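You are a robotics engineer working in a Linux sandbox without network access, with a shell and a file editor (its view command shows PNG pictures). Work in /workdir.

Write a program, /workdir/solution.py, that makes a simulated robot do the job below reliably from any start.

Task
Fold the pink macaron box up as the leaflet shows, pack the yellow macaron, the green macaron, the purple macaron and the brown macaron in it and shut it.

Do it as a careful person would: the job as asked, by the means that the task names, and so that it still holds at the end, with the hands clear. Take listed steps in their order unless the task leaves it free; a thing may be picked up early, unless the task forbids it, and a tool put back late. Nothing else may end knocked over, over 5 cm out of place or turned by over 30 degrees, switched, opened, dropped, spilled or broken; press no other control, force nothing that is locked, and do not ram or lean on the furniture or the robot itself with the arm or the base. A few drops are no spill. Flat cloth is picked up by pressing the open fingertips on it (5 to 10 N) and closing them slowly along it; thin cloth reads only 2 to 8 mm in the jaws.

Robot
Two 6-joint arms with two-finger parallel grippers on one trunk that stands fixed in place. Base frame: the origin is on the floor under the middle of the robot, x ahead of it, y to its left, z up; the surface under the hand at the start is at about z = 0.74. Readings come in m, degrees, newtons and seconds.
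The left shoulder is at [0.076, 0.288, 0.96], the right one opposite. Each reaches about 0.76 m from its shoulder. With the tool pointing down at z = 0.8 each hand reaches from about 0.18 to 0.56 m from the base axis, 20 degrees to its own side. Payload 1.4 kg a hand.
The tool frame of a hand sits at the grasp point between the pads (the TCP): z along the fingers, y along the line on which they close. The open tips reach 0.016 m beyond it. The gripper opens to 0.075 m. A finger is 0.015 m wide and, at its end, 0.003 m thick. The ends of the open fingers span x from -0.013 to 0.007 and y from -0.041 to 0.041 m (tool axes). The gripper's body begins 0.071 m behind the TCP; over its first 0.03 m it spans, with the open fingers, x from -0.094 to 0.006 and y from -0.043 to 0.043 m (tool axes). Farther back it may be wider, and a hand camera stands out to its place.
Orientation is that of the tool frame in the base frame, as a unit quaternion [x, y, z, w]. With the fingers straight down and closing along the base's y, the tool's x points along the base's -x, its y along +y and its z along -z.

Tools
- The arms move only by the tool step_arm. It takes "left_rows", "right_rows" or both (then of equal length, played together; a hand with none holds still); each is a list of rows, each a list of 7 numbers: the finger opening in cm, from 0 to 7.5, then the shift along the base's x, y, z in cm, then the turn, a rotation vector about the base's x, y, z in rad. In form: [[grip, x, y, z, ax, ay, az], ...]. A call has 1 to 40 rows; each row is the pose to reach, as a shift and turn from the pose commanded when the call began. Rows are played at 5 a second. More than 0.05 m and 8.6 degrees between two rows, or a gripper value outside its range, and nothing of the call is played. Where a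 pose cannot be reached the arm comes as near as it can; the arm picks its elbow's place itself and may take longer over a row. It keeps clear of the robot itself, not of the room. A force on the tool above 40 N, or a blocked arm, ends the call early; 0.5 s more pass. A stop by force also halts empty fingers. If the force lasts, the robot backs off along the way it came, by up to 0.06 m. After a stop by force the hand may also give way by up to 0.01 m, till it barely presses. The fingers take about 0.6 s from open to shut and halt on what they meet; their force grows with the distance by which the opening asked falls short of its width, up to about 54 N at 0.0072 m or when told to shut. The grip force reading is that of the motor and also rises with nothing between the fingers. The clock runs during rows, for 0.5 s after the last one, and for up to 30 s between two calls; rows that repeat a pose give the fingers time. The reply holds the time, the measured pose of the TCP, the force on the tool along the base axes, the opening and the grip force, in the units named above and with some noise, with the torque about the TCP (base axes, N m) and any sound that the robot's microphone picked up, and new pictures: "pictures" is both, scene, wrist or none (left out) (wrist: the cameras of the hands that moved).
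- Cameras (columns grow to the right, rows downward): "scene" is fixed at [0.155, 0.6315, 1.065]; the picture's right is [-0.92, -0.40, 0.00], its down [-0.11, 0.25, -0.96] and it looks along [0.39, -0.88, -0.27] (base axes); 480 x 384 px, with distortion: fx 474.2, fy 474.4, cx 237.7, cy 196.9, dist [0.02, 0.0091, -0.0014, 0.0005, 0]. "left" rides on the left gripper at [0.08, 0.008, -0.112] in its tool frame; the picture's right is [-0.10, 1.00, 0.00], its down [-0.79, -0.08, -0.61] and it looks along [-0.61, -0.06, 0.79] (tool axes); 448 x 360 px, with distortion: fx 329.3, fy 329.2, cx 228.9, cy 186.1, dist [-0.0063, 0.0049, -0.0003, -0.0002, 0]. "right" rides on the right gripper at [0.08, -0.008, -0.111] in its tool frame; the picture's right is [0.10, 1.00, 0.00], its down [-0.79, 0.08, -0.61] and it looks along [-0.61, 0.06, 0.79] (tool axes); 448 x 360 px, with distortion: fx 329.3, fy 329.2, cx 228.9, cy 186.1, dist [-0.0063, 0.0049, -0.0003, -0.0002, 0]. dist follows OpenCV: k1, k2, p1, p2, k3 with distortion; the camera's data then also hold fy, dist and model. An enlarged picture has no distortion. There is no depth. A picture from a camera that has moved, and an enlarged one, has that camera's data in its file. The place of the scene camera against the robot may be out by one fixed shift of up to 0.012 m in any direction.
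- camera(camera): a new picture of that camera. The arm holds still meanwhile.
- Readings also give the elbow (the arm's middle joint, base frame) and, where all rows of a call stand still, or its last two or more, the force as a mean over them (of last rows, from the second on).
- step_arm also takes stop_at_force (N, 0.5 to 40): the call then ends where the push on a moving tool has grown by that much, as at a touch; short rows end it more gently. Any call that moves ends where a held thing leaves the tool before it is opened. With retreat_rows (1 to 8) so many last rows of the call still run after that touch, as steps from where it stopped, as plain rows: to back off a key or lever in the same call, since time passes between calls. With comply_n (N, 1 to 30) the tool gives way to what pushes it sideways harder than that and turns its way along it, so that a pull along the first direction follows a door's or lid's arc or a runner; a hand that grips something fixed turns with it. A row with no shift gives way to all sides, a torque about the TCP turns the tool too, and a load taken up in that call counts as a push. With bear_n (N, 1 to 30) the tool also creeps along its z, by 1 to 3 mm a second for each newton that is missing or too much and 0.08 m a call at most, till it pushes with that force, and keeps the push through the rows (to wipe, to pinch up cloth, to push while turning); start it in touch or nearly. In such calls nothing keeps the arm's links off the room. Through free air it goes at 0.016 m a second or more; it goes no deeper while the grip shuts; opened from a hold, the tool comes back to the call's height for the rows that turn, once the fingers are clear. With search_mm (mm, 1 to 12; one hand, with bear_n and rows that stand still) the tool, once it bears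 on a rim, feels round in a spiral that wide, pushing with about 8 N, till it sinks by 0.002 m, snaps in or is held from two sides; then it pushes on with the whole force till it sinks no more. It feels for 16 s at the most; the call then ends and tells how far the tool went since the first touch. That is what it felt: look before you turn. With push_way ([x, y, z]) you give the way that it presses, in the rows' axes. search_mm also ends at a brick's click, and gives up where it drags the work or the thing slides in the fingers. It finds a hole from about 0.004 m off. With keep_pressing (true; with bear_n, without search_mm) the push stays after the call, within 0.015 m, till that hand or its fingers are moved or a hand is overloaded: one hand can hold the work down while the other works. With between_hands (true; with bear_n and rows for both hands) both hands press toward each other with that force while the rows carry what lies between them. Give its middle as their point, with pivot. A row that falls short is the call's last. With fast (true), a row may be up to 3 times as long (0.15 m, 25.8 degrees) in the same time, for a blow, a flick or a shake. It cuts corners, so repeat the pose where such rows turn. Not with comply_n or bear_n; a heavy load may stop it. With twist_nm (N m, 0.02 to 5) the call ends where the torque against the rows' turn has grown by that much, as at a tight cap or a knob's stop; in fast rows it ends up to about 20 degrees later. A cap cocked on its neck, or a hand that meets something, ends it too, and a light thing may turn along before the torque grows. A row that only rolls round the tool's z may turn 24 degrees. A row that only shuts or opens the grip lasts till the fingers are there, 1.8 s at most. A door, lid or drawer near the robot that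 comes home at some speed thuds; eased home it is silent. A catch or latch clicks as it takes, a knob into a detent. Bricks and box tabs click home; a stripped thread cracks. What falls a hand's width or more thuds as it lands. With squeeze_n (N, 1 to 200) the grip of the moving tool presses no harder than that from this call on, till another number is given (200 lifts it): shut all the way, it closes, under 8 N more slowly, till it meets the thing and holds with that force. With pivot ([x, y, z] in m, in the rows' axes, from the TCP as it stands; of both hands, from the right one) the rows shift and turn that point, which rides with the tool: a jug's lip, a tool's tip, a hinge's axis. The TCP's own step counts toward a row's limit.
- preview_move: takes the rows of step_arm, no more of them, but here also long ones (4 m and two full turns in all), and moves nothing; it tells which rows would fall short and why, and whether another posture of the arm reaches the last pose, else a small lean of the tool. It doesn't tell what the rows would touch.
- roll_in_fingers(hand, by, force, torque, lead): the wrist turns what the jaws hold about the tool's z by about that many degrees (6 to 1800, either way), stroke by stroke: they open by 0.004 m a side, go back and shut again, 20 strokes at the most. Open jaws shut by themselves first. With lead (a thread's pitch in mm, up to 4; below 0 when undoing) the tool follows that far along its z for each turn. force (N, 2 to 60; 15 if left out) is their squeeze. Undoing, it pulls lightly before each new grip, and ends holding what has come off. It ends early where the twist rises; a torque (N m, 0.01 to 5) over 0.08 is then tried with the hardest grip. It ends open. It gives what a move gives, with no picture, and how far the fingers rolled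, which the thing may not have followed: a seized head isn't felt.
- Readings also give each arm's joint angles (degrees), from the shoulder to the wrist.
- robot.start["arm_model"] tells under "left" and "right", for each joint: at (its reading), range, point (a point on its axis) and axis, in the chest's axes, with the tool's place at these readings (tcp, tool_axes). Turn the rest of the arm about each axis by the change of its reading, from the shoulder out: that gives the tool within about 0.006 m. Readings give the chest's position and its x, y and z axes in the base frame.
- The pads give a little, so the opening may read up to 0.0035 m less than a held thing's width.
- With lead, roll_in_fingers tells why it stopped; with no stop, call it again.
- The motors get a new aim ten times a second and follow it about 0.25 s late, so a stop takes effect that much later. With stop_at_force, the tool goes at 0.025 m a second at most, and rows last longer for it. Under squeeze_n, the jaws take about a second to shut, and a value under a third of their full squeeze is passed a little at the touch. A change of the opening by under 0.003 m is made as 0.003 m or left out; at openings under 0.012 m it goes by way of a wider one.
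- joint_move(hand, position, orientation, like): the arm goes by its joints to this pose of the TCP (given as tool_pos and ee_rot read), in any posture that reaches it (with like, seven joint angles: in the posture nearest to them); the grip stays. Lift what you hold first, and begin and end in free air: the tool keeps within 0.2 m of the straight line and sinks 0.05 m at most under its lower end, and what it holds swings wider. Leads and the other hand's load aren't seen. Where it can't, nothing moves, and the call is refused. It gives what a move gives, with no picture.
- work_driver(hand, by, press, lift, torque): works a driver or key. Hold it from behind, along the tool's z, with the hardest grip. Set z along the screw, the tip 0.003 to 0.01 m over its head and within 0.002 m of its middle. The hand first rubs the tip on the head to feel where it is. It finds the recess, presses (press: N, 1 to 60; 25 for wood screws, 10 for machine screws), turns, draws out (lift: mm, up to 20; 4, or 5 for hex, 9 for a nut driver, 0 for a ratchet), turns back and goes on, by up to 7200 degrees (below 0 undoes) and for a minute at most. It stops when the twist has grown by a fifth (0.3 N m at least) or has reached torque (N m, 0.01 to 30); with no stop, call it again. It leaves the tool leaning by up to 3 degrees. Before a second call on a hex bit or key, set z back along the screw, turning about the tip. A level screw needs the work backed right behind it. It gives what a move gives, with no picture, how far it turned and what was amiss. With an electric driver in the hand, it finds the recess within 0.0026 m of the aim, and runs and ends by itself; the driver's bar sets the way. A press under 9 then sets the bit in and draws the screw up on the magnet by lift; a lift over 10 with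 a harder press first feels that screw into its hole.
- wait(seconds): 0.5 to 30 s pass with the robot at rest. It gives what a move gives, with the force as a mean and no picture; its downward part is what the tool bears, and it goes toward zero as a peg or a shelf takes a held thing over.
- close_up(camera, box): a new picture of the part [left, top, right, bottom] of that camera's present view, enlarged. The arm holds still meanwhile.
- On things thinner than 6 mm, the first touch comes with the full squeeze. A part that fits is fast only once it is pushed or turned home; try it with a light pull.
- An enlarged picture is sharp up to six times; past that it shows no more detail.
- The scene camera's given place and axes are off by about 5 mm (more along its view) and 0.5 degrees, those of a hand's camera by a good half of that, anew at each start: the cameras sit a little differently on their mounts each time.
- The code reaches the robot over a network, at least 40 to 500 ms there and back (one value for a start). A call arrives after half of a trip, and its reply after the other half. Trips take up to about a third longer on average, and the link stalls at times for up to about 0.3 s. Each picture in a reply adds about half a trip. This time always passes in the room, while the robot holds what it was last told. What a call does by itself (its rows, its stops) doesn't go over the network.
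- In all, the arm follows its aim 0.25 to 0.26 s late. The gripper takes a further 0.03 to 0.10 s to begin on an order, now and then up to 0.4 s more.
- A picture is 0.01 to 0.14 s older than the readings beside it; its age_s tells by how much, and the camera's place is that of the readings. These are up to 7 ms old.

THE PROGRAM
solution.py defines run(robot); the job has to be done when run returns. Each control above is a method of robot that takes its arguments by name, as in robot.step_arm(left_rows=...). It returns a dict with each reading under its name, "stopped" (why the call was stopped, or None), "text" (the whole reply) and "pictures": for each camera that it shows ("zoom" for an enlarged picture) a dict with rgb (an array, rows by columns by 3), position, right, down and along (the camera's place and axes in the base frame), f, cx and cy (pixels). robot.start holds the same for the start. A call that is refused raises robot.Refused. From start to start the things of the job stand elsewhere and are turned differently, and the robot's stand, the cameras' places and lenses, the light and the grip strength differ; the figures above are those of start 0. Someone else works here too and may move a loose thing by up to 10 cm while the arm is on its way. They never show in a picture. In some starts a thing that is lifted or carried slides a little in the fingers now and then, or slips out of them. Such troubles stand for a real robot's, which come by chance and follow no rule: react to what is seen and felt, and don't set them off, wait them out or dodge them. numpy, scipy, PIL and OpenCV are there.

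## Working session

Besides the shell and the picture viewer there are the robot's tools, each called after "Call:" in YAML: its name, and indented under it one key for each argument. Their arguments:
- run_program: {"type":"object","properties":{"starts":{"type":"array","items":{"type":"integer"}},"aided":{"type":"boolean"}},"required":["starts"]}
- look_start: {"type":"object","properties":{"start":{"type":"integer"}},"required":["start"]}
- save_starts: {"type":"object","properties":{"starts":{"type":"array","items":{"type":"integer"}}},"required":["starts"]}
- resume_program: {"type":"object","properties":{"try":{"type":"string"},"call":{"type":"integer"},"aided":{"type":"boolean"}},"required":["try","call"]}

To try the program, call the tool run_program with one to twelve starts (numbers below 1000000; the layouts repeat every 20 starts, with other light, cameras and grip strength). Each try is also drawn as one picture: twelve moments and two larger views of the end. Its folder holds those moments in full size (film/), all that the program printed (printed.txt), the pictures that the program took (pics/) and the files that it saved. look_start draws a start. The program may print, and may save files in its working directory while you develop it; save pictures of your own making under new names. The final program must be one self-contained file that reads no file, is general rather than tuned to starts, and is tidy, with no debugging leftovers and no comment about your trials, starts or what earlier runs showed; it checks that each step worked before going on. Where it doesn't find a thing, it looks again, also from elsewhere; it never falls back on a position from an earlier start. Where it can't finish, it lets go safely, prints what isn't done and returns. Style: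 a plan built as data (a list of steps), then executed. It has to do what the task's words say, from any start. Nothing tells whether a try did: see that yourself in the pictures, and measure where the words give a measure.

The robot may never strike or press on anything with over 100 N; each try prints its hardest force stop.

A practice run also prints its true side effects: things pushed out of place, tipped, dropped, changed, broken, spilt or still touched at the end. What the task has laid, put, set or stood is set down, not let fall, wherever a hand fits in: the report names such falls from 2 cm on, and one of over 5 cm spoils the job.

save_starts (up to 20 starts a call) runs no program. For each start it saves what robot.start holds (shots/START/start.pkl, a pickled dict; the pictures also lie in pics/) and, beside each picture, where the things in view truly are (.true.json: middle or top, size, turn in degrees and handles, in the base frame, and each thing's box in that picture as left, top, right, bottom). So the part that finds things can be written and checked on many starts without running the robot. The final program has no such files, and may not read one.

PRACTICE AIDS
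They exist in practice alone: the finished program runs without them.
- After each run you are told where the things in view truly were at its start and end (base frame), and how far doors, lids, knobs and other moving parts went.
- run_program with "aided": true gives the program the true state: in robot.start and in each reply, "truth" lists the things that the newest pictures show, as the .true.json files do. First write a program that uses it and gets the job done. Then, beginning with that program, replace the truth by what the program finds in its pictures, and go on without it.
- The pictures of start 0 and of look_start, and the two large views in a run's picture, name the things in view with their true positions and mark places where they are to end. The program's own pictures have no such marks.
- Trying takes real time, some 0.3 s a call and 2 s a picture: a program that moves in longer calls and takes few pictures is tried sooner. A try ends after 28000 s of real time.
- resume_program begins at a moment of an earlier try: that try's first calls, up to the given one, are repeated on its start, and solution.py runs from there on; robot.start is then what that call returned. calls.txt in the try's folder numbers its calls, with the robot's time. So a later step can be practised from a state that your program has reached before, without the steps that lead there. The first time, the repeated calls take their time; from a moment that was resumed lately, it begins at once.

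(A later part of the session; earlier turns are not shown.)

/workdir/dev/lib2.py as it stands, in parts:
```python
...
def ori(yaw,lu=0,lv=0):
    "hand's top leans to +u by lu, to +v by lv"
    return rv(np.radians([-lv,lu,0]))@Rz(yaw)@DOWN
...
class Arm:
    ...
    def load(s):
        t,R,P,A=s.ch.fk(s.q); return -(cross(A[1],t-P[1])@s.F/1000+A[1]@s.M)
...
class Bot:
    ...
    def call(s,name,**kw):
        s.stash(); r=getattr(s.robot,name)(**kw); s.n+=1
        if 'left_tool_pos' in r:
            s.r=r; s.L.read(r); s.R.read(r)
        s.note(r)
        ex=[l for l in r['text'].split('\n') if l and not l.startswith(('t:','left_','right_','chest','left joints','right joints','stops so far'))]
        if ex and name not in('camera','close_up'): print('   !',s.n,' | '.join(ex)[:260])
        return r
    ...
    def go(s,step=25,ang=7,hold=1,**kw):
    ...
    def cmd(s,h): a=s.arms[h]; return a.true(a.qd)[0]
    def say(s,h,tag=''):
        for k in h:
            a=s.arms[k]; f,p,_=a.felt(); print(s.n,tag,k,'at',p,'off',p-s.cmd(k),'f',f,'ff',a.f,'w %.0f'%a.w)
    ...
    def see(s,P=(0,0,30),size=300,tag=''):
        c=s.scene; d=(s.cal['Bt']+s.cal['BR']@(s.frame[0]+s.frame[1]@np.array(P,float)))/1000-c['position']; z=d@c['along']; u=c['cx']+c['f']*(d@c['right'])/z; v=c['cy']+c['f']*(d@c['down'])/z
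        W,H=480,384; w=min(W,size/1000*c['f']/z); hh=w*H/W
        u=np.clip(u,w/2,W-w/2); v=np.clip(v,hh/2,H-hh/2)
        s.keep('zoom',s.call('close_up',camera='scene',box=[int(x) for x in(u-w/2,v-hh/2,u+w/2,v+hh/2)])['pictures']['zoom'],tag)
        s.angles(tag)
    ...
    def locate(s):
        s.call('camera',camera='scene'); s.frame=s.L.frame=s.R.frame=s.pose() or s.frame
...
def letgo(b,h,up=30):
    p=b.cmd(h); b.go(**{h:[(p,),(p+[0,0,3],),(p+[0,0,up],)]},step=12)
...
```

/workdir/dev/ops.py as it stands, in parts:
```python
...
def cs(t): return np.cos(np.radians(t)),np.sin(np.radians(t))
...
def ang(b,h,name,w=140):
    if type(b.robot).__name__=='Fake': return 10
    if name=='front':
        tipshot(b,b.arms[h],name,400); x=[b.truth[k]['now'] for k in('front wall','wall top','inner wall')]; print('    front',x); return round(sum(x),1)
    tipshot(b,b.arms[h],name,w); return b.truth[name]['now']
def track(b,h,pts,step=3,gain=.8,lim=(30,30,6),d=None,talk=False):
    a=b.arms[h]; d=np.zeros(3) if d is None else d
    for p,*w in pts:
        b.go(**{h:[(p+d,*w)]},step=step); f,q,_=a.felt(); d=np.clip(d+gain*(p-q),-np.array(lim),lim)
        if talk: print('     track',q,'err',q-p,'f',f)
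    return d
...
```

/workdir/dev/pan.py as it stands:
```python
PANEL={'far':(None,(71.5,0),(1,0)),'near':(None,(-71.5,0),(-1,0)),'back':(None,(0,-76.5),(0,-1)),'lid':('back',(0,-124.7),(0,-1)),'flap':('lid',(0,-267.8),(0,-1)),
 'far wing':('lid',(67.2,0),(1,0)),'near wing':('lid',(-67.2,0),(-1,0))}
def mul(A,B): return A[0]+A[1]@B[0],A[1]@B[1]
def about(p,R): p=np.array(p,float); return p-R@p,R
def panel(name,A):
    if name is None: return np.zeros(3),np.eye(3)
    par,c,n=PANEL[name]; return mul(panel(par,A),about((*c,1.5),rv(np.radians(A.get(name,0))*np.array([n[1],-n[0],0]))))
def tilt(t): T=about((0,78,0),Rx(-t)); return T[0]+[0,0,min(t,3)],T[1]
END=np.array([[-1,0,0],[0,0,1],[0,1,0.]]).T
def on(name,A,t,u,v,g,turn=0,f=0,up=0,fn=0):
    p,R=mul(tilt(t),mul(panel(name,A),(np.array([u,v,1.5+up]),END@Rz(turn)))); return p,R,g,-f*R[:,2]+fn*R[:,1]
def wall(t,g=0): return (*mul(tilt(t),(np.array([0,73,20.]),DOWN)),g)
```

View /tmp/g.png

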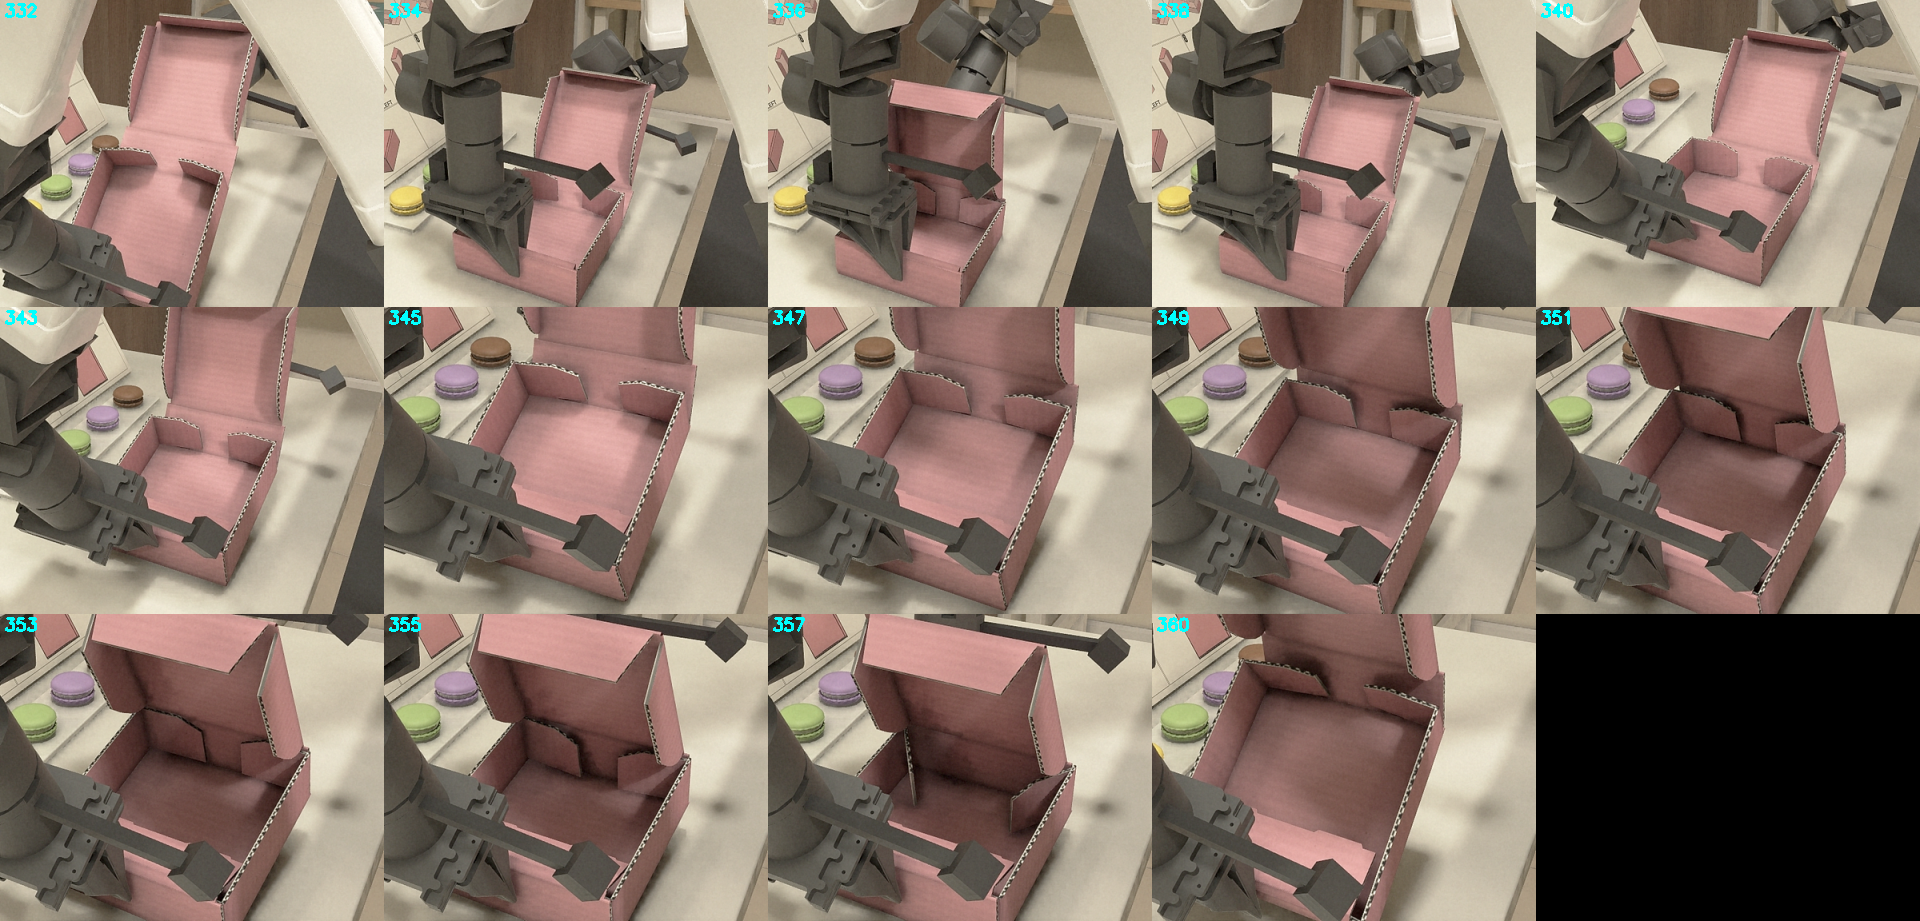

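```bash
cd /workdir; grep -v '^touch\|^meet' runs/042*/printed.txt | cut -c1-170 | tail -32; grep -h 'wt=' runs/043*/printed.txt runs/044*/printed.txt | cut -c1-150| head -5; grep -v '^touch\|^meet' runs/049*/printed.txt | cut -c1-150 | head -12; grep -h heard runs/04*/printed.txt runs/049*/calls.txt | head
```

```text
    front [90.6, 39.0, 48.0]
210 (85, 177.6) L at [13.4 63.7 58.7] off [-1.6 -8.4  0.4] f [ 0.4  1.3 -5.4] ff [ 0.  -0.3 -4. ] w 45
    front [90.2, 31.6, 75.4]
212 (105, 197.2) L at [13.5 65.8 49. ] off [-1.5 -7.4  1.3] f [ 0.6  1.9 -6.2] ff [ 0.   1.  -3.9] w 45
    front [89.7, 30.0, 93.3]
214 (120, 213.0) L at [11.2 65.1 42. ] off [-3.8 -6.9  2.5] f [ 1.2  1.6 -8.8] ff [ 0.   2.  -3.5] w 38
    front [88.5, 33.3, 100.7]
216 (135, 222.5) L at [10.9 64.9 36.1] off [-4.1 -7.9  4. ] f [ 2.3  1.8 -9. ] ff [ 0.   2.1 -2.1] w 32
    front [88.9, 36.3, 108.0]
218 (150, 233.2) L at [12.2 65.  30.8] off [ -2.8 -10.4   4.6] f [ 0.6  1.8 -9. ] ff [ 0.   1.7 -1. ] w 26
   ! 219 stopped in row 5 (left hand): the held thing left the tool; the commanded pose is now the measured one
    front [90.5, 52.1, 121.4]
222 264.0 L at [14.6 70.8 25.7] off [ -0.4 -11.6   4.7] f [-1.7  3.3 -4.4] ff [0. 0. 0.] w 11
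   223  box 0 1 0.2 tilt 1 bw=-1 rbe=80 rs=88 lbe=78 rfe=90 ls=88 fw=90 lfe=90 wt=52 iw=121
== home 223
   ! 224 stopped in row 1 (left hand): the held thing left the tool; the commanded pose is now the measured one
225  R at [-48.   71.2  60.7] off [0.1 0.7 0.8] f [-0.4 -0.9 -1. ] ff [0. 0. 0.] w 0
   226  box 0 1 0.4 tilt 1 bw=-1 rbe=80 rs=88 lbe=78 rfe=90 ls=88 fw=90 lfe=90 wt=54 iw=120
    front [90.4, 54.1, 120.2]
228 264.7 R at [-49.8  71.   55.2] off [-1.8  0.5 -0.8] f [ 0.1 -0.1 -4.3] ff [ 0.  0. -3.] w 0
    front [90.4, 55.4, 119.6]
230 265.4 R at [-51.   74.3  55.4] off [-3.   3.9  0.4] f [ 2.2  1.2 -9.3] ff [  0.   0. -10.] w 0
    front [90.4, 57.2, 118.9]
232 266.5 R at [-50.6  76.   56.5] off [-2.6  5.5  2.5] f [  1.1  -0.4 -13.4] ff [  0.   0. -16.] w 0
   ! 233 heard: click, click
    front [89.6, 80.6, 99.8]
234 270.0 R at [-50.9  77.9  55.6] off [-2.9  7.4  3.6] f [  1.3  -0.  -18.3] ff [  0.   0. -22.] w 0
    front [89.6, 80.7, 99.7]
236 270.0 R at [-52.7  77.   51. ] off [-4.7  6.5  0. ] f [  2.6  -0.4 -21.4] ff [  0.   0. -28.] w 0
   237  box 0 4 -0.8 tilt 9 bw=-2 rbe=80 rs=89 lbe=78 rfe=90 ls=89 fw=90 lfe=90 wt=81 iw=100
    front [89.5, 79.6, 99.5]
   241  box 1 5 -0.0 tilt 0 rbe=80 rs=89 lbe=78 rfe=90 ls=89 fw=90 lfe=90 wt=80 iw=100
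   247  box 3 11 -0.1 tilt 27 bw~-1 rbe=80 rs=89 lbe=78 rfe=90 ls=89 fw=90 lfe=90 wt=78 iw=102
   251  box 3 11 -0.1 tilt 28 bw~-1 rbe~80 l=-2 rs=89 lbe~78 rfe=90 ls=89 fw=90 lfe=90 wt=78 iw=102
   253  box 3 3 0.1 tilt 1 bw~-1 rbe~80 l=10 rs=89 lbe~78 rfe=90 ls=89 fw=90 lfe=90 wt=78 iw=102
   255  box 3 2 0.1 tilt 2 bw~-1 rbe~80 l=36 rs=89 lbe~78 rfe=90 ls=88 fw=90 lfe=90 wt=79 iw=102 lf=-1
   257  box 3 2 -0.1 tilt 1 bw~-1 rbe~80 l=24 rs=89 lbe~78 rfe=90 ls=89 fw=90 lfe=90 wt=76 iw=104 lf=-1
== step 0 up [] at call 327
   332  box 4 26 -0.0 tilt 41 bw=7 rbe=80 l=5 rlw~88 rs=89 lbe=78 llw~94 rfe=90 ls=89 fw=90 lfe~90 wt=74 iw=106 lf~98
   334  box 0 2 -2.1 tilt 4 bw=25 rbe=80 l=26 rlw~88 rs=88 lbe=80 llw=93 rfe=90 ls=88 fw=90 lfe~90 wt=74 iw=106 lf~98
334  L at [-4.4 76.7 23.3] off [-4.4  3.7  3.3] f [ 2.1 -3.  -9.5] ff [0. 0. 0.] w 9
334  R at [  -3.  -106.6   21.4] off [-3.  -3.9 -5.1] f [1.7 5.2 0.7] ff [0.  4.6 3.9] w 0
   336  box 1 10 -0.6 tilt 0 bw=88 rbe=89 l=13 rlw=88 rs=88 lbe=89 llw=93 rfe=90 ls~88 fw=90 lfe~90 wt=73 iw=107 lf~98
336  L at [-3.5 82.  22.2] off [-3.5  9.   2.2] f [-0.6 -2.7 -8.7] ff [0. 0. 0.] w 8
336  R at [  3.2 -76.3  41.1] off [3.2 4.2 3.6] f [-0.9  0.8  4.6] ff [0. 6. 0.] w 0
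   338  box 1 9 -0.7 tilt 0 bw=35 rbe=83 l=12 rlw=88 rs=88 lbe=83 llw=93 rfe=90 ls~88 fw=90 lfe~90 wt=73 iw=107 lf~98
== step 1 shut [] at call 338
   340  box 2 3 -0.7 tilt 0 bw=34 rbe=83 l=12 rlw=88 rs~88 lbe=83 llw=93 rfe=90 ls~88 fw=90 lfe~90 wt=72 iw=107 lf~98
   343  box 2 -2 -1.8 tilt 18 bw=46 rbe=85 l=12 rlw~88 rs=88 lbe=85 llw~93 rfe=90 ls=88 fw=90 lfe~90 wt=46 iw=71 lf~98
   ! 233 heard: click, click
```

```bash
cd /workdir
grep -v '^touch\|^meet' runs/042*/printed.txt | cut -c1-140 | head -9; for r in 03[3-9] 04[01]; do for d in runs/$r*; do echo $d $(grep -h '^    front' $d/printed.txt | sed 's/ *front //; s/\.[0-9]//g; s/, /,/g' | tr '\n' ' ' | cut -c1-330); done; done; python3 - <<'E'
import pickle,glob
for r in('033','034','035','036','040','041','042'):
    s=pickle.load(open(glob.glob(f'/workdir/runs/{r}*')[0]+'/states.pkl','rb')); print(r,min(s),max(s))
E
grep -h '^==' runs/03[0-6]*/printed.txt
```

```text
    front [81.2, 15.8, 20.7]
204 117.7 L at [12.2 70.6 87. ] off [-2.8 -1.4  1.3] f [ 4.2 -3.6 -1.4] ff [ 0.  -2.4 -0.6] w 0
    front [90.7, 16.8, 22.1]
206 (35, 129.6) L at [12.4 62.7 82.2] off [-2.5 -3.2  0.6] f [ 3.  -3.5 -2.3] ff [ 0.  -2.5 -1.7] w 9
    front [91.2, 29.1, 32.4]
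208 (60, 152.7) L at [14.5 63.4 72.2] off [-0.5 -7.2  0.8] f [-0.1  0.3 -4.6] ff [ 0.  -1.8 -3. ] w 34
    front [90.6, 39.0, 48.0]
210 (85, 177.6) L at [13.4 63.7 58.7] off [-1.6 -8.4  0.4] f [ 0.4  1.3 -5.4] ff [ 0.  -0.3 -4. ] w 45
    front [90.2, 31.6, 75.4]
runs/033_start2 [-0,18,31] [0,4,11] [39,23,31] [71,22,29] [35,10,15] [79,15,20] [90,17,23] [91,30,35] [88,38,53] [88,29,80] [90,27,95] [88,33,103] [89,39,110]
runs/034_start2
runs/035_start2
runs/036_start2 [90,48,121] [90,54,120] [90,57,120] [90,58,120] [51,32,71] [49,34,82] [51,35,87] [51,35,87] [51,35,87] [51,35,87] [51,35,87] [49,32,71]
runs/037_start2 [79,15,20] [90,17,22] [91,29,32] [91,40,44] [91,40,48] [91,48,40] [88,96,36] [88,97,49] [73,73,31] [63,63,27] [41,82,28] [39,88,28] [22,97,27] [16,111,12] [0,109,18] [-0,105,-0] [32,75,17]
runs/038_start2 [69,77,32] [51,53,25] [68,45,22] [68,41,20] [79,29,16] [82,23,12] [90,1,11] [67,26,20]
runs/039_start2 [54,77,32] [53,77,32] [57,77,40] [60,65,54]
runs/040_start2 [91,16,17] [93,21,20] [93,28,23] [93,50,23] [94,58,17] [94,62,13]
runs/041_start2 [89,13,17] [91,15,17] [94,26,18] [96,49,18] [96,58,10] [97,60,7] [97,66,0]
033 172 222
034 220 221
035 220 223
036 220 250
040 201 217
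041 201 219
042 201 241
== step 6 ear ['L', -1] at call 96
== step 7 ear ['L', 1] at call 108
== step 8 away ['L'] at call 120
== step 9 away ['R'] at call 122
== step 10 pin ['L'] at call 124
== step 11 ear ['R', -1] at call 133
== step 12 ear ['R', 1] at call 145
== step 13 away ['R'] at call 157
== step 14 away ['L'] at call 159
== end at call 161
== step 0 pin ['R'] at call 161
== step 1 front1 [] at call 172
== step 1 front1 [] at call 172
== end at call 203
== step 1 front [] at call 172
== step 2 front2 [] at call 193
== step 3 front3 [] at call 201
```

```bash
cd /workdir/dev; cat > e19.py <<'E'
def front3(b,U=15):
    h='L'; b.L.tip=np.array([0,0,16.]); O=ori(0,0,0); b.locate()
    def Q(vi,vo,z,f=(0,0)): return (np.array([U,(vi+vo)/2,z]),O,vo-vi,(0,*f))
    def T(t,vo,f,wt,r=30):
        C,S=cs(t); c,s=cs(wt); v=76.5-6.8*s-r*S+1.5*C+np.interp(t,[60,100],[3,0]); return Q(v,max(v,vo),49.6+6.8*c+r*C+1.5*S,(-f*C*(.5 if t>50 else 1),-f*S))
    b.go(L=[Q(150,150,105),Q(150,150,62),Q(125,125,68,(-2,0)),Q(100,100,80,(-2,0)),T(15,0,2.5,10)],step=6); b.say('L',ang(b,h,'front')); d=None
    for t,vo,f,wt,r in((35,70,3,15,30),(60,85,4,28,26),(72,85,6,36,14),(85,85,11,48,12),(100,84,11,65,12),(115,83,8,78,15),(130,82,5,88,24),(145,81,4,90,30),(160,80,3,90,30)):
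        d=track(b,h,[T(t,vo,f,wt,r)],d=d,lim=(0,12,3)); b.say('L',(t,ang(b,h,'front')))
    letgo(b,'R',10)
    p=b.cmd('L'); b.go(L=[((U,72.5+d[1],21),None,11)],step=3,hold=3); b.say('L',ang(b,h,'front')); b.see((0,60,40),260)
    b.go(L=[(None,None,0)],hold=5); b.say('L',ang(b,h,'front')); b.call('wait',seconds=30); b.say('L',ang(b,h,'front'))
    p=b.cmd('L'); b.go(L=[(p,None,28),(p+[0,0,55],)],step=8); ang(b,'L','front'); b.see((0,60,40),260)
def main(b): front3(b)
E
RES="042 201" ./mk ops.py pan.py e19.py
```

```text
calls 219
```

Call:
resume_program:
  try: "042_start2"
  call: 201
  aided: true

```text
start 2: the program ran to its end; ended at 429 s after 33 calls; force stops 0; side effects: none; picture: runs/050_start2/film.png
truly, at the start (base frame, m): pink macaron box middle [0.332, -0.008, 0.741], turned -173.0 degrees; macaron middle [0.535, 0.101, 0.757], turned 91.0 degrees; pink macaron box inside top [0.332, -0.009, 0.743], turned -173.0 degrees; macaron middle [0.537, 0.021, 0.757], turned 131.0 degrees; macaron middle [0.538, -0.059, 0.757], turned 171.0 degrees; macaron middle [0.54, -0.139, 0.757], turned -149.0 degrees; pink macaron box back wall middle [0.343, -0.108, 0.741], turned to -0.0 degrees (shut 90.0, open 0.0); pink macaron box right back ear middle [0.249, -0.118, 0.741], turned to 0.0 degrees (shut 90.0, open 0.0); pink macaron box lid middle [0.355, -0.203, 0.741], turned to 0.0 degrees (shut 90.0, open 0.0); pink macaron box right lid wing middle [0.27, -0.216, 0.741], turned to 0.0 degrees (shut 90.0, open 0.0); pink macaron box right side middle [0.237, -0.019, 0.741], turned to -0.0 degrees (shut 90.0, open 0.0); pink macaron box left back ear middle [0.438, -0.096, 0.741], turned to 0.0 degrees (shut 90.0, open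 0.0); pink macaron box left lid wing middle [0.44, -0.196, 0.741], turned to 0.0 degrees (shut 90.0, open 0.0); pink macaron box right front ear middle [0.225, 0.083, 0.741], turned to -0.0 degrees (shut 90.0, open 0.0); pink macaron box left side middle [0.427, 0.003, 0.741], turned to -0.0 degrees (shut 90.0, open 0.0); pink macaron box front wall middle [0.32, 0.092, 0.741], turned to -0.0 degrees (shut 90.0, open 0.0)
truly, at the end (base frame, m): pink macaron box middle [0.36, 0.022, 0.742], turned -178.0 degrees; macaron middle [0.535, 0.101, 0.757], turned 91.0 degrees; pink macaron box inside top [0.36, 0.02, 0.743], turned -178.0 degrees; macaron middle [0.537, 0.021, 0.757], turned 131.0 degrees; macaron middle [0.538, -0.059, 0.757], turned 171.0 degrees; macaron middle [0.54, -0.139, 0.757], turned -149.0 degrees; pink macaron box inner wall middle [0.357, 0.107, 0.795], turned to 71.5 degrees (shut 90.0, open 0.0); pink macaron box right back ear middle [0.317, -0.061, 0.766], turned to 72.8 degrees (shut 90.0, open 0.0); pink macaron box wall top middle [0.356, 0.128, 0.783], turned to 33.2 degrees (shut 90.0, open 0.0); pink macaron box back wall middle [0.365, -0.079, 0.742], turned to -0.0 degrees (shut 90.0, open 0.0); pink macaron box left front ear middle [0.401, 0.1, 0.767], turned to 84.8 degrees (shut 90.0, open 0.0); pink macaron box right side middle [0.288, 0.019, 0.766], turned to 87.9 degrees (shut 90.0, open 0.0); pink macaron box front wall middle [0.357, 0.113, 0.761], turned to 51.8 degrees (shut 90.0, open 0.0); pink macaron box left back ear middle [0.41, -0.055, 0.767], turned to 78.2 degrees (shut 90.0, open 0.0); pink macaron box right front ear middle [0.314, 0.095, 0.767], turned to 85.7 degrees (shut 90.0, open 0.0); pink macaron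 box left side middle [0.433, 0.025, 0.766], turned to 86.8 degrees (shut 90.0, open 0.0)
truly, parts that move: pink macaron box back wall turns from 90 (shut) to 0 (open) degrees: -0 at the start, -0.1 to 0.4 on the way, -0 at the end; pink macaron box right back ear turns from 90 (shut) to 0 (open) degrees: 0 at the start, -74.1 to 148.7 on the way, 72.8 at the end; pink macaron box lid turns from 90 (shut) to 0 (open) degrees: 0 at the start, -0.1 to 0 on the way, -0.1 at the end; pink macaron box right lid wing turns from 90 (shut) to 0 (open) degrees: 0 at the start, 0 to 0 on the way, 0 at the end; pink macaron box right side turns from 90 (shut) to 0 (open) degrees: -0 at the start, -0 to 159.7 on the way, 87.9 at the end; pink macaron box left back ear turns from 90 (shut) to 0 (open) degrees: 0 at the start, -42 to 148.5 on the way, 78.2 at the end; pink macaron box left lid wing turns from 90 (shut) to 0 (open) degrees: 0 at the start, 0 to 0 on the way, -0 at the end; pink macaron box right front ear turns from 90 (shut) to 0 (open) degrees: -0 at the start, -74.1 to 147.3 on the way, 85.7 at the end
    front [82.6, 15.7, 20.6]
204 118.9 L at [11.5 68.9 87. ] off [-3.5 -3.2  1.3] f [ 3.9 -3.5 -2.4] ff [ 0.  -2.4 -0.6] w 0
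    front [89.5, 17.4, 22.8]
206 (35, 129.7) L at [11.8 62.1 83.3] off [-3.2 -3.8  1.7] f [ 3.3 -2.5 -2.8] ff [ 0.  -2.5 -1.7] w 9
    front [91.1, 29.4, 32.5]
208 (60, 153.0) L at [13.  67.  69.5] off [-2.  -5.8  1. ] f [ 0.4  0.7 -5.8] ff [ 0.  -1.  -3.5] w 31
    front [85.7, 47.0, 37.2]
210 (72, 169.9) L at [12.9 69.4 60.6] off [-2.1 -9.2  0.7] f [-0.1  1.2 -6.6] ff [ 0.  -0.9 -5.7] w 25
    front [85.0, 47.4, 56.0]
212 (85, 188.4) L at [11.2 68.8 54.4] off [ -3.8 -12.5  -1.5] f [  1.5   2.4 -10. ] ff [  0.   -0.5 -11. ] w 25
    front [86.8, 39.9, 77.0]
214 (100, 203.7) L at [11.8 68.2 50.2] off [ -3.2 -14.6  -2.7] f [ 0.5  4.5 -8.4] ff [  0.    1.  -10.8] w 25
    front [87.2, 41.6, 80.6]
216 (115, 209.4) L at [ 9.5 70.9 48.6] off [ -5.5 -10.4   0.2] f [ 3.7  2.3 -7.1] ff [ 0.   1.7 -7.3] w 28
    front [88.1, 41.2, 94.2]
218 (130, 223.5) L at [ 9.8 67.6 38.6] off [-5.2 -9.3  2.8] f [ 2.6  1.8 -8.2] ff [ 0.   1.6 -3.8] w 32
    front [88.6, 43.5, 102.8]
220 (145, 234.9) L at [11.4 64.1 26.1] off [ -3.6 -11.7   2.4] f [ 1.1  3.7 -5.5] ff [ 0.   1.6 -2.3] w 32
   ! 221 stopped in row 4 (left hand): the held thing left the tool; the commanded pose is now the measured one
    front [89.4, 49.0, 112.9]
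223 (160, 251.3) L at [10.7 71.8 19.2] off [-4.3 -8.5 -0.4] f [ 3.8  0.9 -2.9] ff [ 0.   1.4 -1. ] w 22
    front [90.5, 54.0, 121.3]
226 265.8 L at [15.7 83.6 18.2] off [ 0.8  2.1 -2.8] f [-1.9  0.9  2.5] ff [0. 0. 0.] w 11
   227  box 0 12 -0.4 tilt 0 rbe=74 rs=88 lbe=78 rfe=90 ls=88 fw=90 lfe=90 wt=54 iw=121
    front [90.6, 57.7, 121.6]
229 269.9 L at [16.5 84.  18.9] off [ 1.5  2.4 -2.1] f [-3.5  2.2 -0.2] ff [0. 0. 0.] w 8
    front [90.5, 58.8, 120.6]
231 269.9 L at [14.9 85.2 20.1] off [-0.1  3.6 -0.9] f [-1.5  1.  -0.2] ff [0. 0. 0.] w 8
    front [51.8, 33.2, 71.5]
   234  box 2 19 -0.8 tilt 0 rbe=73 rs=88 lbe=78 rfe=86 ls=87 fw=52 lfe=85 wt=33 iw=72
```

```bash
cd /workdir/dev
cat > e19.py <<'E'
def front3(b,U=15):
    h='L'; b.L.tip=np.array([0,0,16.]); O=ori(0,0,0); b.locate()
    def Q(vi,vo,z,f=(0,0)): return (np.array([U,(vi+vo)/2,z]),O,vo-vi,(0,*f))
    def T(t,vo,f,wt,r=30):
        C,S=cs(t); c,s=cs(wt); v=76.5-6.8*s-r*S+1.5*C+np.interp(t,[60,100],[3,0]); return Q(v,max(v,vo),49.6+6.8*c+r*C+1.5*S,(-f*C*(.5 if t>50 else 1),-f*S))
    def V(I,Q,f):
        I=np.array(I,float); Q=np.array(Q,float); d=Q-I
        return (np.r_[U,(I+Q)/2],ori(0,0,-np.degrees(np.arctan2(d[1],d[0]))),np.linalg.norm(d),(0,*f))
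    b.go(L=[Q(150,150,105),Q(150,150,62),Q(125,125,68,(-2,0)),Q(100,100,80,(-2,0)),T(15,0,2.5,10)],step=6); b.say('L',ang(b,h,'front')); d=None
    for t,vo,f,wt,r in((35,70,3,15,30),(60,85,4,28,28)):
        d=track(b,h,[T(t,vo,f,wt,r)],d=d,lim=(0,12,3)); b.say('L',(t,ang(b,h,'front')))
    for w in(V((50,63),(82,48),(-1.5,-4)),V((57,59),(78,46),(-2,-5)),V((64,57),(78,48),(-2,-7)),V((64,54),(78,45),(-2,-14)),V((64,51),(78,42),(-2,-20)),V((64,47),(78,38),(-2,-16)),V((63,38),(78,34),(-1,-6)),V((64,24),(78,24),(0,-2))):
        b.go(L=[w],step=3,ang=4); b.say('L',ang(b,h,'front'))
    letgo(b,'R',10)
    b.go(L=[((U,73,22),None,0)],hold=5); b.say('L',ang(b,h,'front')); b.see((0,60,40),260); b.call('wait',seconds=30); b.say('L',ang(b,h,'front'))
    p=b.cmd('L'); b.go(L=[(p,None,28),(p+[0,0,55],)],step=8); ang(b,'L','front'); b.see((0,60,40),260)
def main(b): front3(b)
E
RES="042 201" ./mk ops.py pan.py e19.py
```

```text
calls 219
```

Call:
resume_program:
  try: "042_start2"
  call: 201
  aided: true

```text
start 2: the program ran to its end; ended at 389 s after 23 calls; force stops 1, the hardest at 44 N; side effects: mac box is still touched; mac box inner is still touched; picture: runs/051_start2/film.png
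truly, at the start (base frame, m): pink macaron box middle [0.332, -0.008, 0.741], turned -173.0 degrees; macaron middle [0.535, 0.101, 0.757], turned 91.0 degrees; pink macaron box inside top [0.332, -0.009, 0.743], turned -173.0 degrees; macaron middle [0.537, 0.021, 0.757], turned 131.0 degrees; macaron middle [0.538, -0.059, 0.757], turned 171.0 degrees; macaron middle [0.54, -0.139, 0.757], turned -149.0 degrees; pink macaron box back wall middle [0.343, -0.108, 0.741], turned to -0.0 degrees (shut 90.0, open 0.0); pink macaron box right back ear middle [0.249, -0.118, 0.741], turned to 0.0 degrees (shut 90.0, open 0.0); pink macaron box lid middle [0.355, -0.203, 0.741], turned to 0.0 degrees (shut 90.0, open 0.0); pink macaron box right lid wing middle [0.27, -0.216, 0.741], turned to 0.0 degrees (shut 90.0, open 0.0); pink macaron box right side middle [0.237, -0.019, 0.741], turned to -0.0 degrees (shut 90.0, open 0.0); pink macaron box left back ear middle [0.438, -0.096, 0.741], turned to 0.0 degrees (shut 90.0, open 0.0); pink macaron box left lid wing middle [0.44, -0.196, 0.741], turned to 0.0 degrees (shut 90.0, open 0.0); pink macaron box right front ear middle [0.225, 0.083, 0.741], turned to -0.0 degrees (shut 90.0, open 0.0); pink macaron box left side middle [0.427, 0.003, 0.741], turned to -0.0 degrees (shut 90.0, open 0.0); pink macaron box front wall middle [0.32, 0.092, 0.741], turned to -0.0 degrees (shut 90.0, open 0.0)
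truly, at the end (base frame, m): pink macaron box middle [0.36, 0.004, 0.741], turned -177.0 degrees; macaron middle [0.535, 0.101, 0.757], turned 91.0 degrees; pink macaron box inside top [0.36, 0.002, 0.743], turned -177.0 degrees; macaron middle [0.537, 0.021, 0.757], turned 131.0 degrees; macaron middle [0.538, -0.059, 0.757], turned 171.0 degrees; macaron middle [0.54, -0.139, 0.757], turned -149.0 degrees; pink macaron box wall top middle [0.355, 0.075, 0.791], turned to 55.3 degrees (shut 90.0, open 0.0); pink macaron box inner wall middle [0.357, 0.049, 0.794], turned to 30.9 degrees (shut 90.0, open 0.0); pink macaron box front wall middle [0.355, 0.079, 0.766], turned to 92.0 degrees (shut 90.0, open 0.0); pink macaron box left front ear middle [0.402, 0.072, 0.769], turned to 105.4 degrees (shut 90.0, open 0.0); pink macaron box right back ear middle [0.316, -0.077, 0.768], turned to 79.8 degrees (shut 90.0, open 0.0); pink macaron box right side middle [0.285, -0.001, 0.765], turned to 83.0 degrees (shut 90.0, open 0.0); pink macaron box right front ear middle [0.309, 0.066, 0.769], turned to 105.4 degrees (shut 90.0, open 0.0); pink macaron box back wall middle [0.365, -0.097, 0.742], turned to 0.2 degrees (shut 90.0, open 0.0); pink macaron box left back ear middle [0.412, -0.072, 0.768], turned to 78.5 degrees (shut 90.0, open 0.0); pink macaron box left side middle [0.434, 0.008, 0.765], turned to 83.0 degrees (shut 90.0, open 0.0)
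truly, parts that move: pink macaron box back wall turns from 90 (shut) to 0 (open) degrees: -0 at the start, -0 to 0.2 on the way, 0.2 at the end; pink macaron box right back ear turns from 90 (shut) to 0 (open) degrees: 0 at the start, 0 to 79.8 on the way, 79.8 at the end; pink macaron box lid turns from 90 (shut) to 0 (open) degrees: 0 at the start, 0 to 0 on the way, 0 at the end; pink macaron box right lid wing turns from 90 (shut) to 0 (open) degrees: 0 at the start, 0 to 0 on the way, 0 at the end; pink macaron box right side turns from 90 (shut) to 0 (open) degrees: -0 at the start, -0 to 83 on the way, 83 at the end; pink macaron box left back ear turns from 90 (shut) to 0 (open) degrees: 0 at the start, 0 to 78.6 on the way, 78.5 at the end; pink macaron box left lid wing turns from 90 (shut) to 0 (open) degrees: 0 at the start, 0 to 0 on the way, 0 at the end; pink macaron box right front ear turns from 90 (shut) to 0 (open) degrees: -0 at the start, -0 to 105.4 on the way, 105.4 at the end
    front [81.2, 15.8, 20.7]
204 117.7 L at [12.2 70.6 87. ] off [-2.8 -1.4  1.3] f [ 4.2 -3.6 -1.4] ff [ 0.  -2.4 -0.6] w 0
    front [90.7, 16.8, 22.1]
206 (35, 129.6) L at [12.4 62.7 82.2] off [-2.5 -3.2  0.6] f [ 3.  -3.5 -2.3] ff [ 0.  -2.5 -1.7] w 9
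    front [91.2, 28.8, 31.8]
208 (60, 151.8) L at [14.6 66.6 70.9] off [-0.4 -4.8  0.5] f [-0.8  1.  -4.7] ff [ 0.  -1.  -3.5] w 32
    front [91.5, 40.4, 32.2]
210 164.1 L at [13.8 65.  56.6] off [-1.2 -1.   1.1] f [-3.6  0.7 -3. ] ff [ 0.  -1.5 -4. ] w 36
    front [91.6, 41.7, 30.6]
212 163.9 L at [ 9.5 62.8 56.6] off [-5.4 -4.7  4.1] f [ 0.6 -2.8 -9.9] ff [ 0. -2. -5.] w 25
    front [92.2, 45.1, 27.1]
214 164.4 L at [12.9 67.3 55.4] off [-2.1 -3.7  3. ] f [-1.6 -0.3 -6.1] ff [ 0. -2. -7.] w 18
    front [92.2, 47.5, 27.1]
216 166.8 L at [ 8.3 63.2 56.8] off [-6.6 -7.8  7.3] f [  0.3  -1.9 -17.3] ff [  0.  -2. -14.] w 18
    front [92.2, 48.2, 29.5]
218 169.9 L at [ 6.3 61.5 56.8] off [-8.7 -9.5 10.3] f [  0.6  -6.1 -26.2] ff [  0.  -2. -20.] w 18
    front [92.2, 49.5, 29.7]
220 171.4 L at [ 6.4 61.6 55.2] off [-8.6 -9.5 12.7] f [ -1.5  -7.9 -27.6] ff [  0.  -2. -16.] w 19
    front [92.3, 52.3, 30.7]
222 175.3 L at [ 6.  65.2 50.9] off [-9.  -5.3 14.9] f [ -1.7  -9.2 -29.3] ff [ 0. -1. -6.] w 15
   ! 223 stopped in row 5 (left hand): the force on the tool passed its limit at 44 N (the readings are from after the stop); the commanded pose is now the measured one

SHORT
223  L at [11.8 65.8 54.6] off [ 1.  -1.1  0.8] f [ -4.9  -2.6 -16.8] ff [0. 0. 0.] w 15
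223  R at [-12.4 -18.9   6.4] off [1.  2.1 3.7] f [ -0.    3.5 -12.4] ff [0. 0. 0.] w 0
   224  box 0 0 0.2 tilt 0 rbe=80 rs=83 lbe=78 rfe=105 ls=83 fw=92 lfe=105 wt=55 iw=31
```

```bash
cd /workdir
for r in 027 028 029 030 031 032; do echo $r $(grep -c . runs/$r*/printed.txt) $(grep -h '^==' runs/$r*/printed.txt | head -1); done; grep -hv '^touch\|^meet\|track' runs/031*/printed.txt | cut -c1-125 | head -60
```

```text
027 77 == step 0 start [] at call 0
028 42 == step 6 ear ['L', -1] at call 96
029 33 == step 6 ear ['L', -1] at call 96
030 36 == step 6 ear ['L', -1] at call 96
031 39 == step 0 pin ['R'] at call 161
032 13 == step 1 front1 [] at call 172
== step 0 pin ['R'] at call 161
171 hold R at [-16.7 -18.6   4.8] off [-4.7  1.4  0.5] f [  1.7   5.8 -30.2] ff [  0.   0. -26.] w 0
== step 1 front1 [] at call 172
187 seated L at [ -3.4 178.2   2.3] off [-3.4  3.2  0.9] f [ 2.7 -3.2 -5.8] ff [ 0. -3.  0.] w 75
Traceback (most recent call last):
  File "solution.py", line 162, in run
    try: main(b)
         ~~~~^^^
  File "solution.py", line 268, in main
    play(b,[(pin,'R'),(front1,)])
    ~~~~^^^^^^^^^^^^^^^^^^^^^^^^^
  File "solution.py", line 250, in play
    b.mem['next']=i; print('== step',i,f.__name__,a,'at call',b.n); f(b,*a)
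                                                                    ~^^^^^^
  File "solution.py", line 261, in front1
    b.go(**{h:[arc(z) for z in np.r_[np.arange(.4,6,.4),np.arange(6,12,1.2)]]},step=3); fr(b,12)
                                                                                        ~~^^^^^^
  File "solution.py", line 253, in fr
    tipshot(b,b.L,str(tag),330); T=b.truth; b.say('L',(tag,*[T[k]['now'] for k in('front wall','wall top','inner wall')]))
    ~~~~~~~^^^^^^^^^^^^^^^^^^^^
  File "solution.py", line 179, in tipshot
    b.keep('zoom',b.call('close_up',camera=a.h,box=[int(x) for x in(u-w/2,v-w*.4,u+w/2,v+w*.4)])['pictures']['zoom'],tag)
                  ~~~~~~^^^^^^^^^^^^^^^^^^^^^^^^^^^^^^^^^^^^^^^^^^^^^^^^^^^^^^^^^^^^^^^^^^^^^^^^
  File "solution.py", line 92, in call
    s.stash(); r=getattr(s.robot,name)(**kw); s.n+=1
                 ~~~~~~~~~~~~~~~~~~~~~^^^^^^
Refused: 478 is not a number from 0 to 448
```

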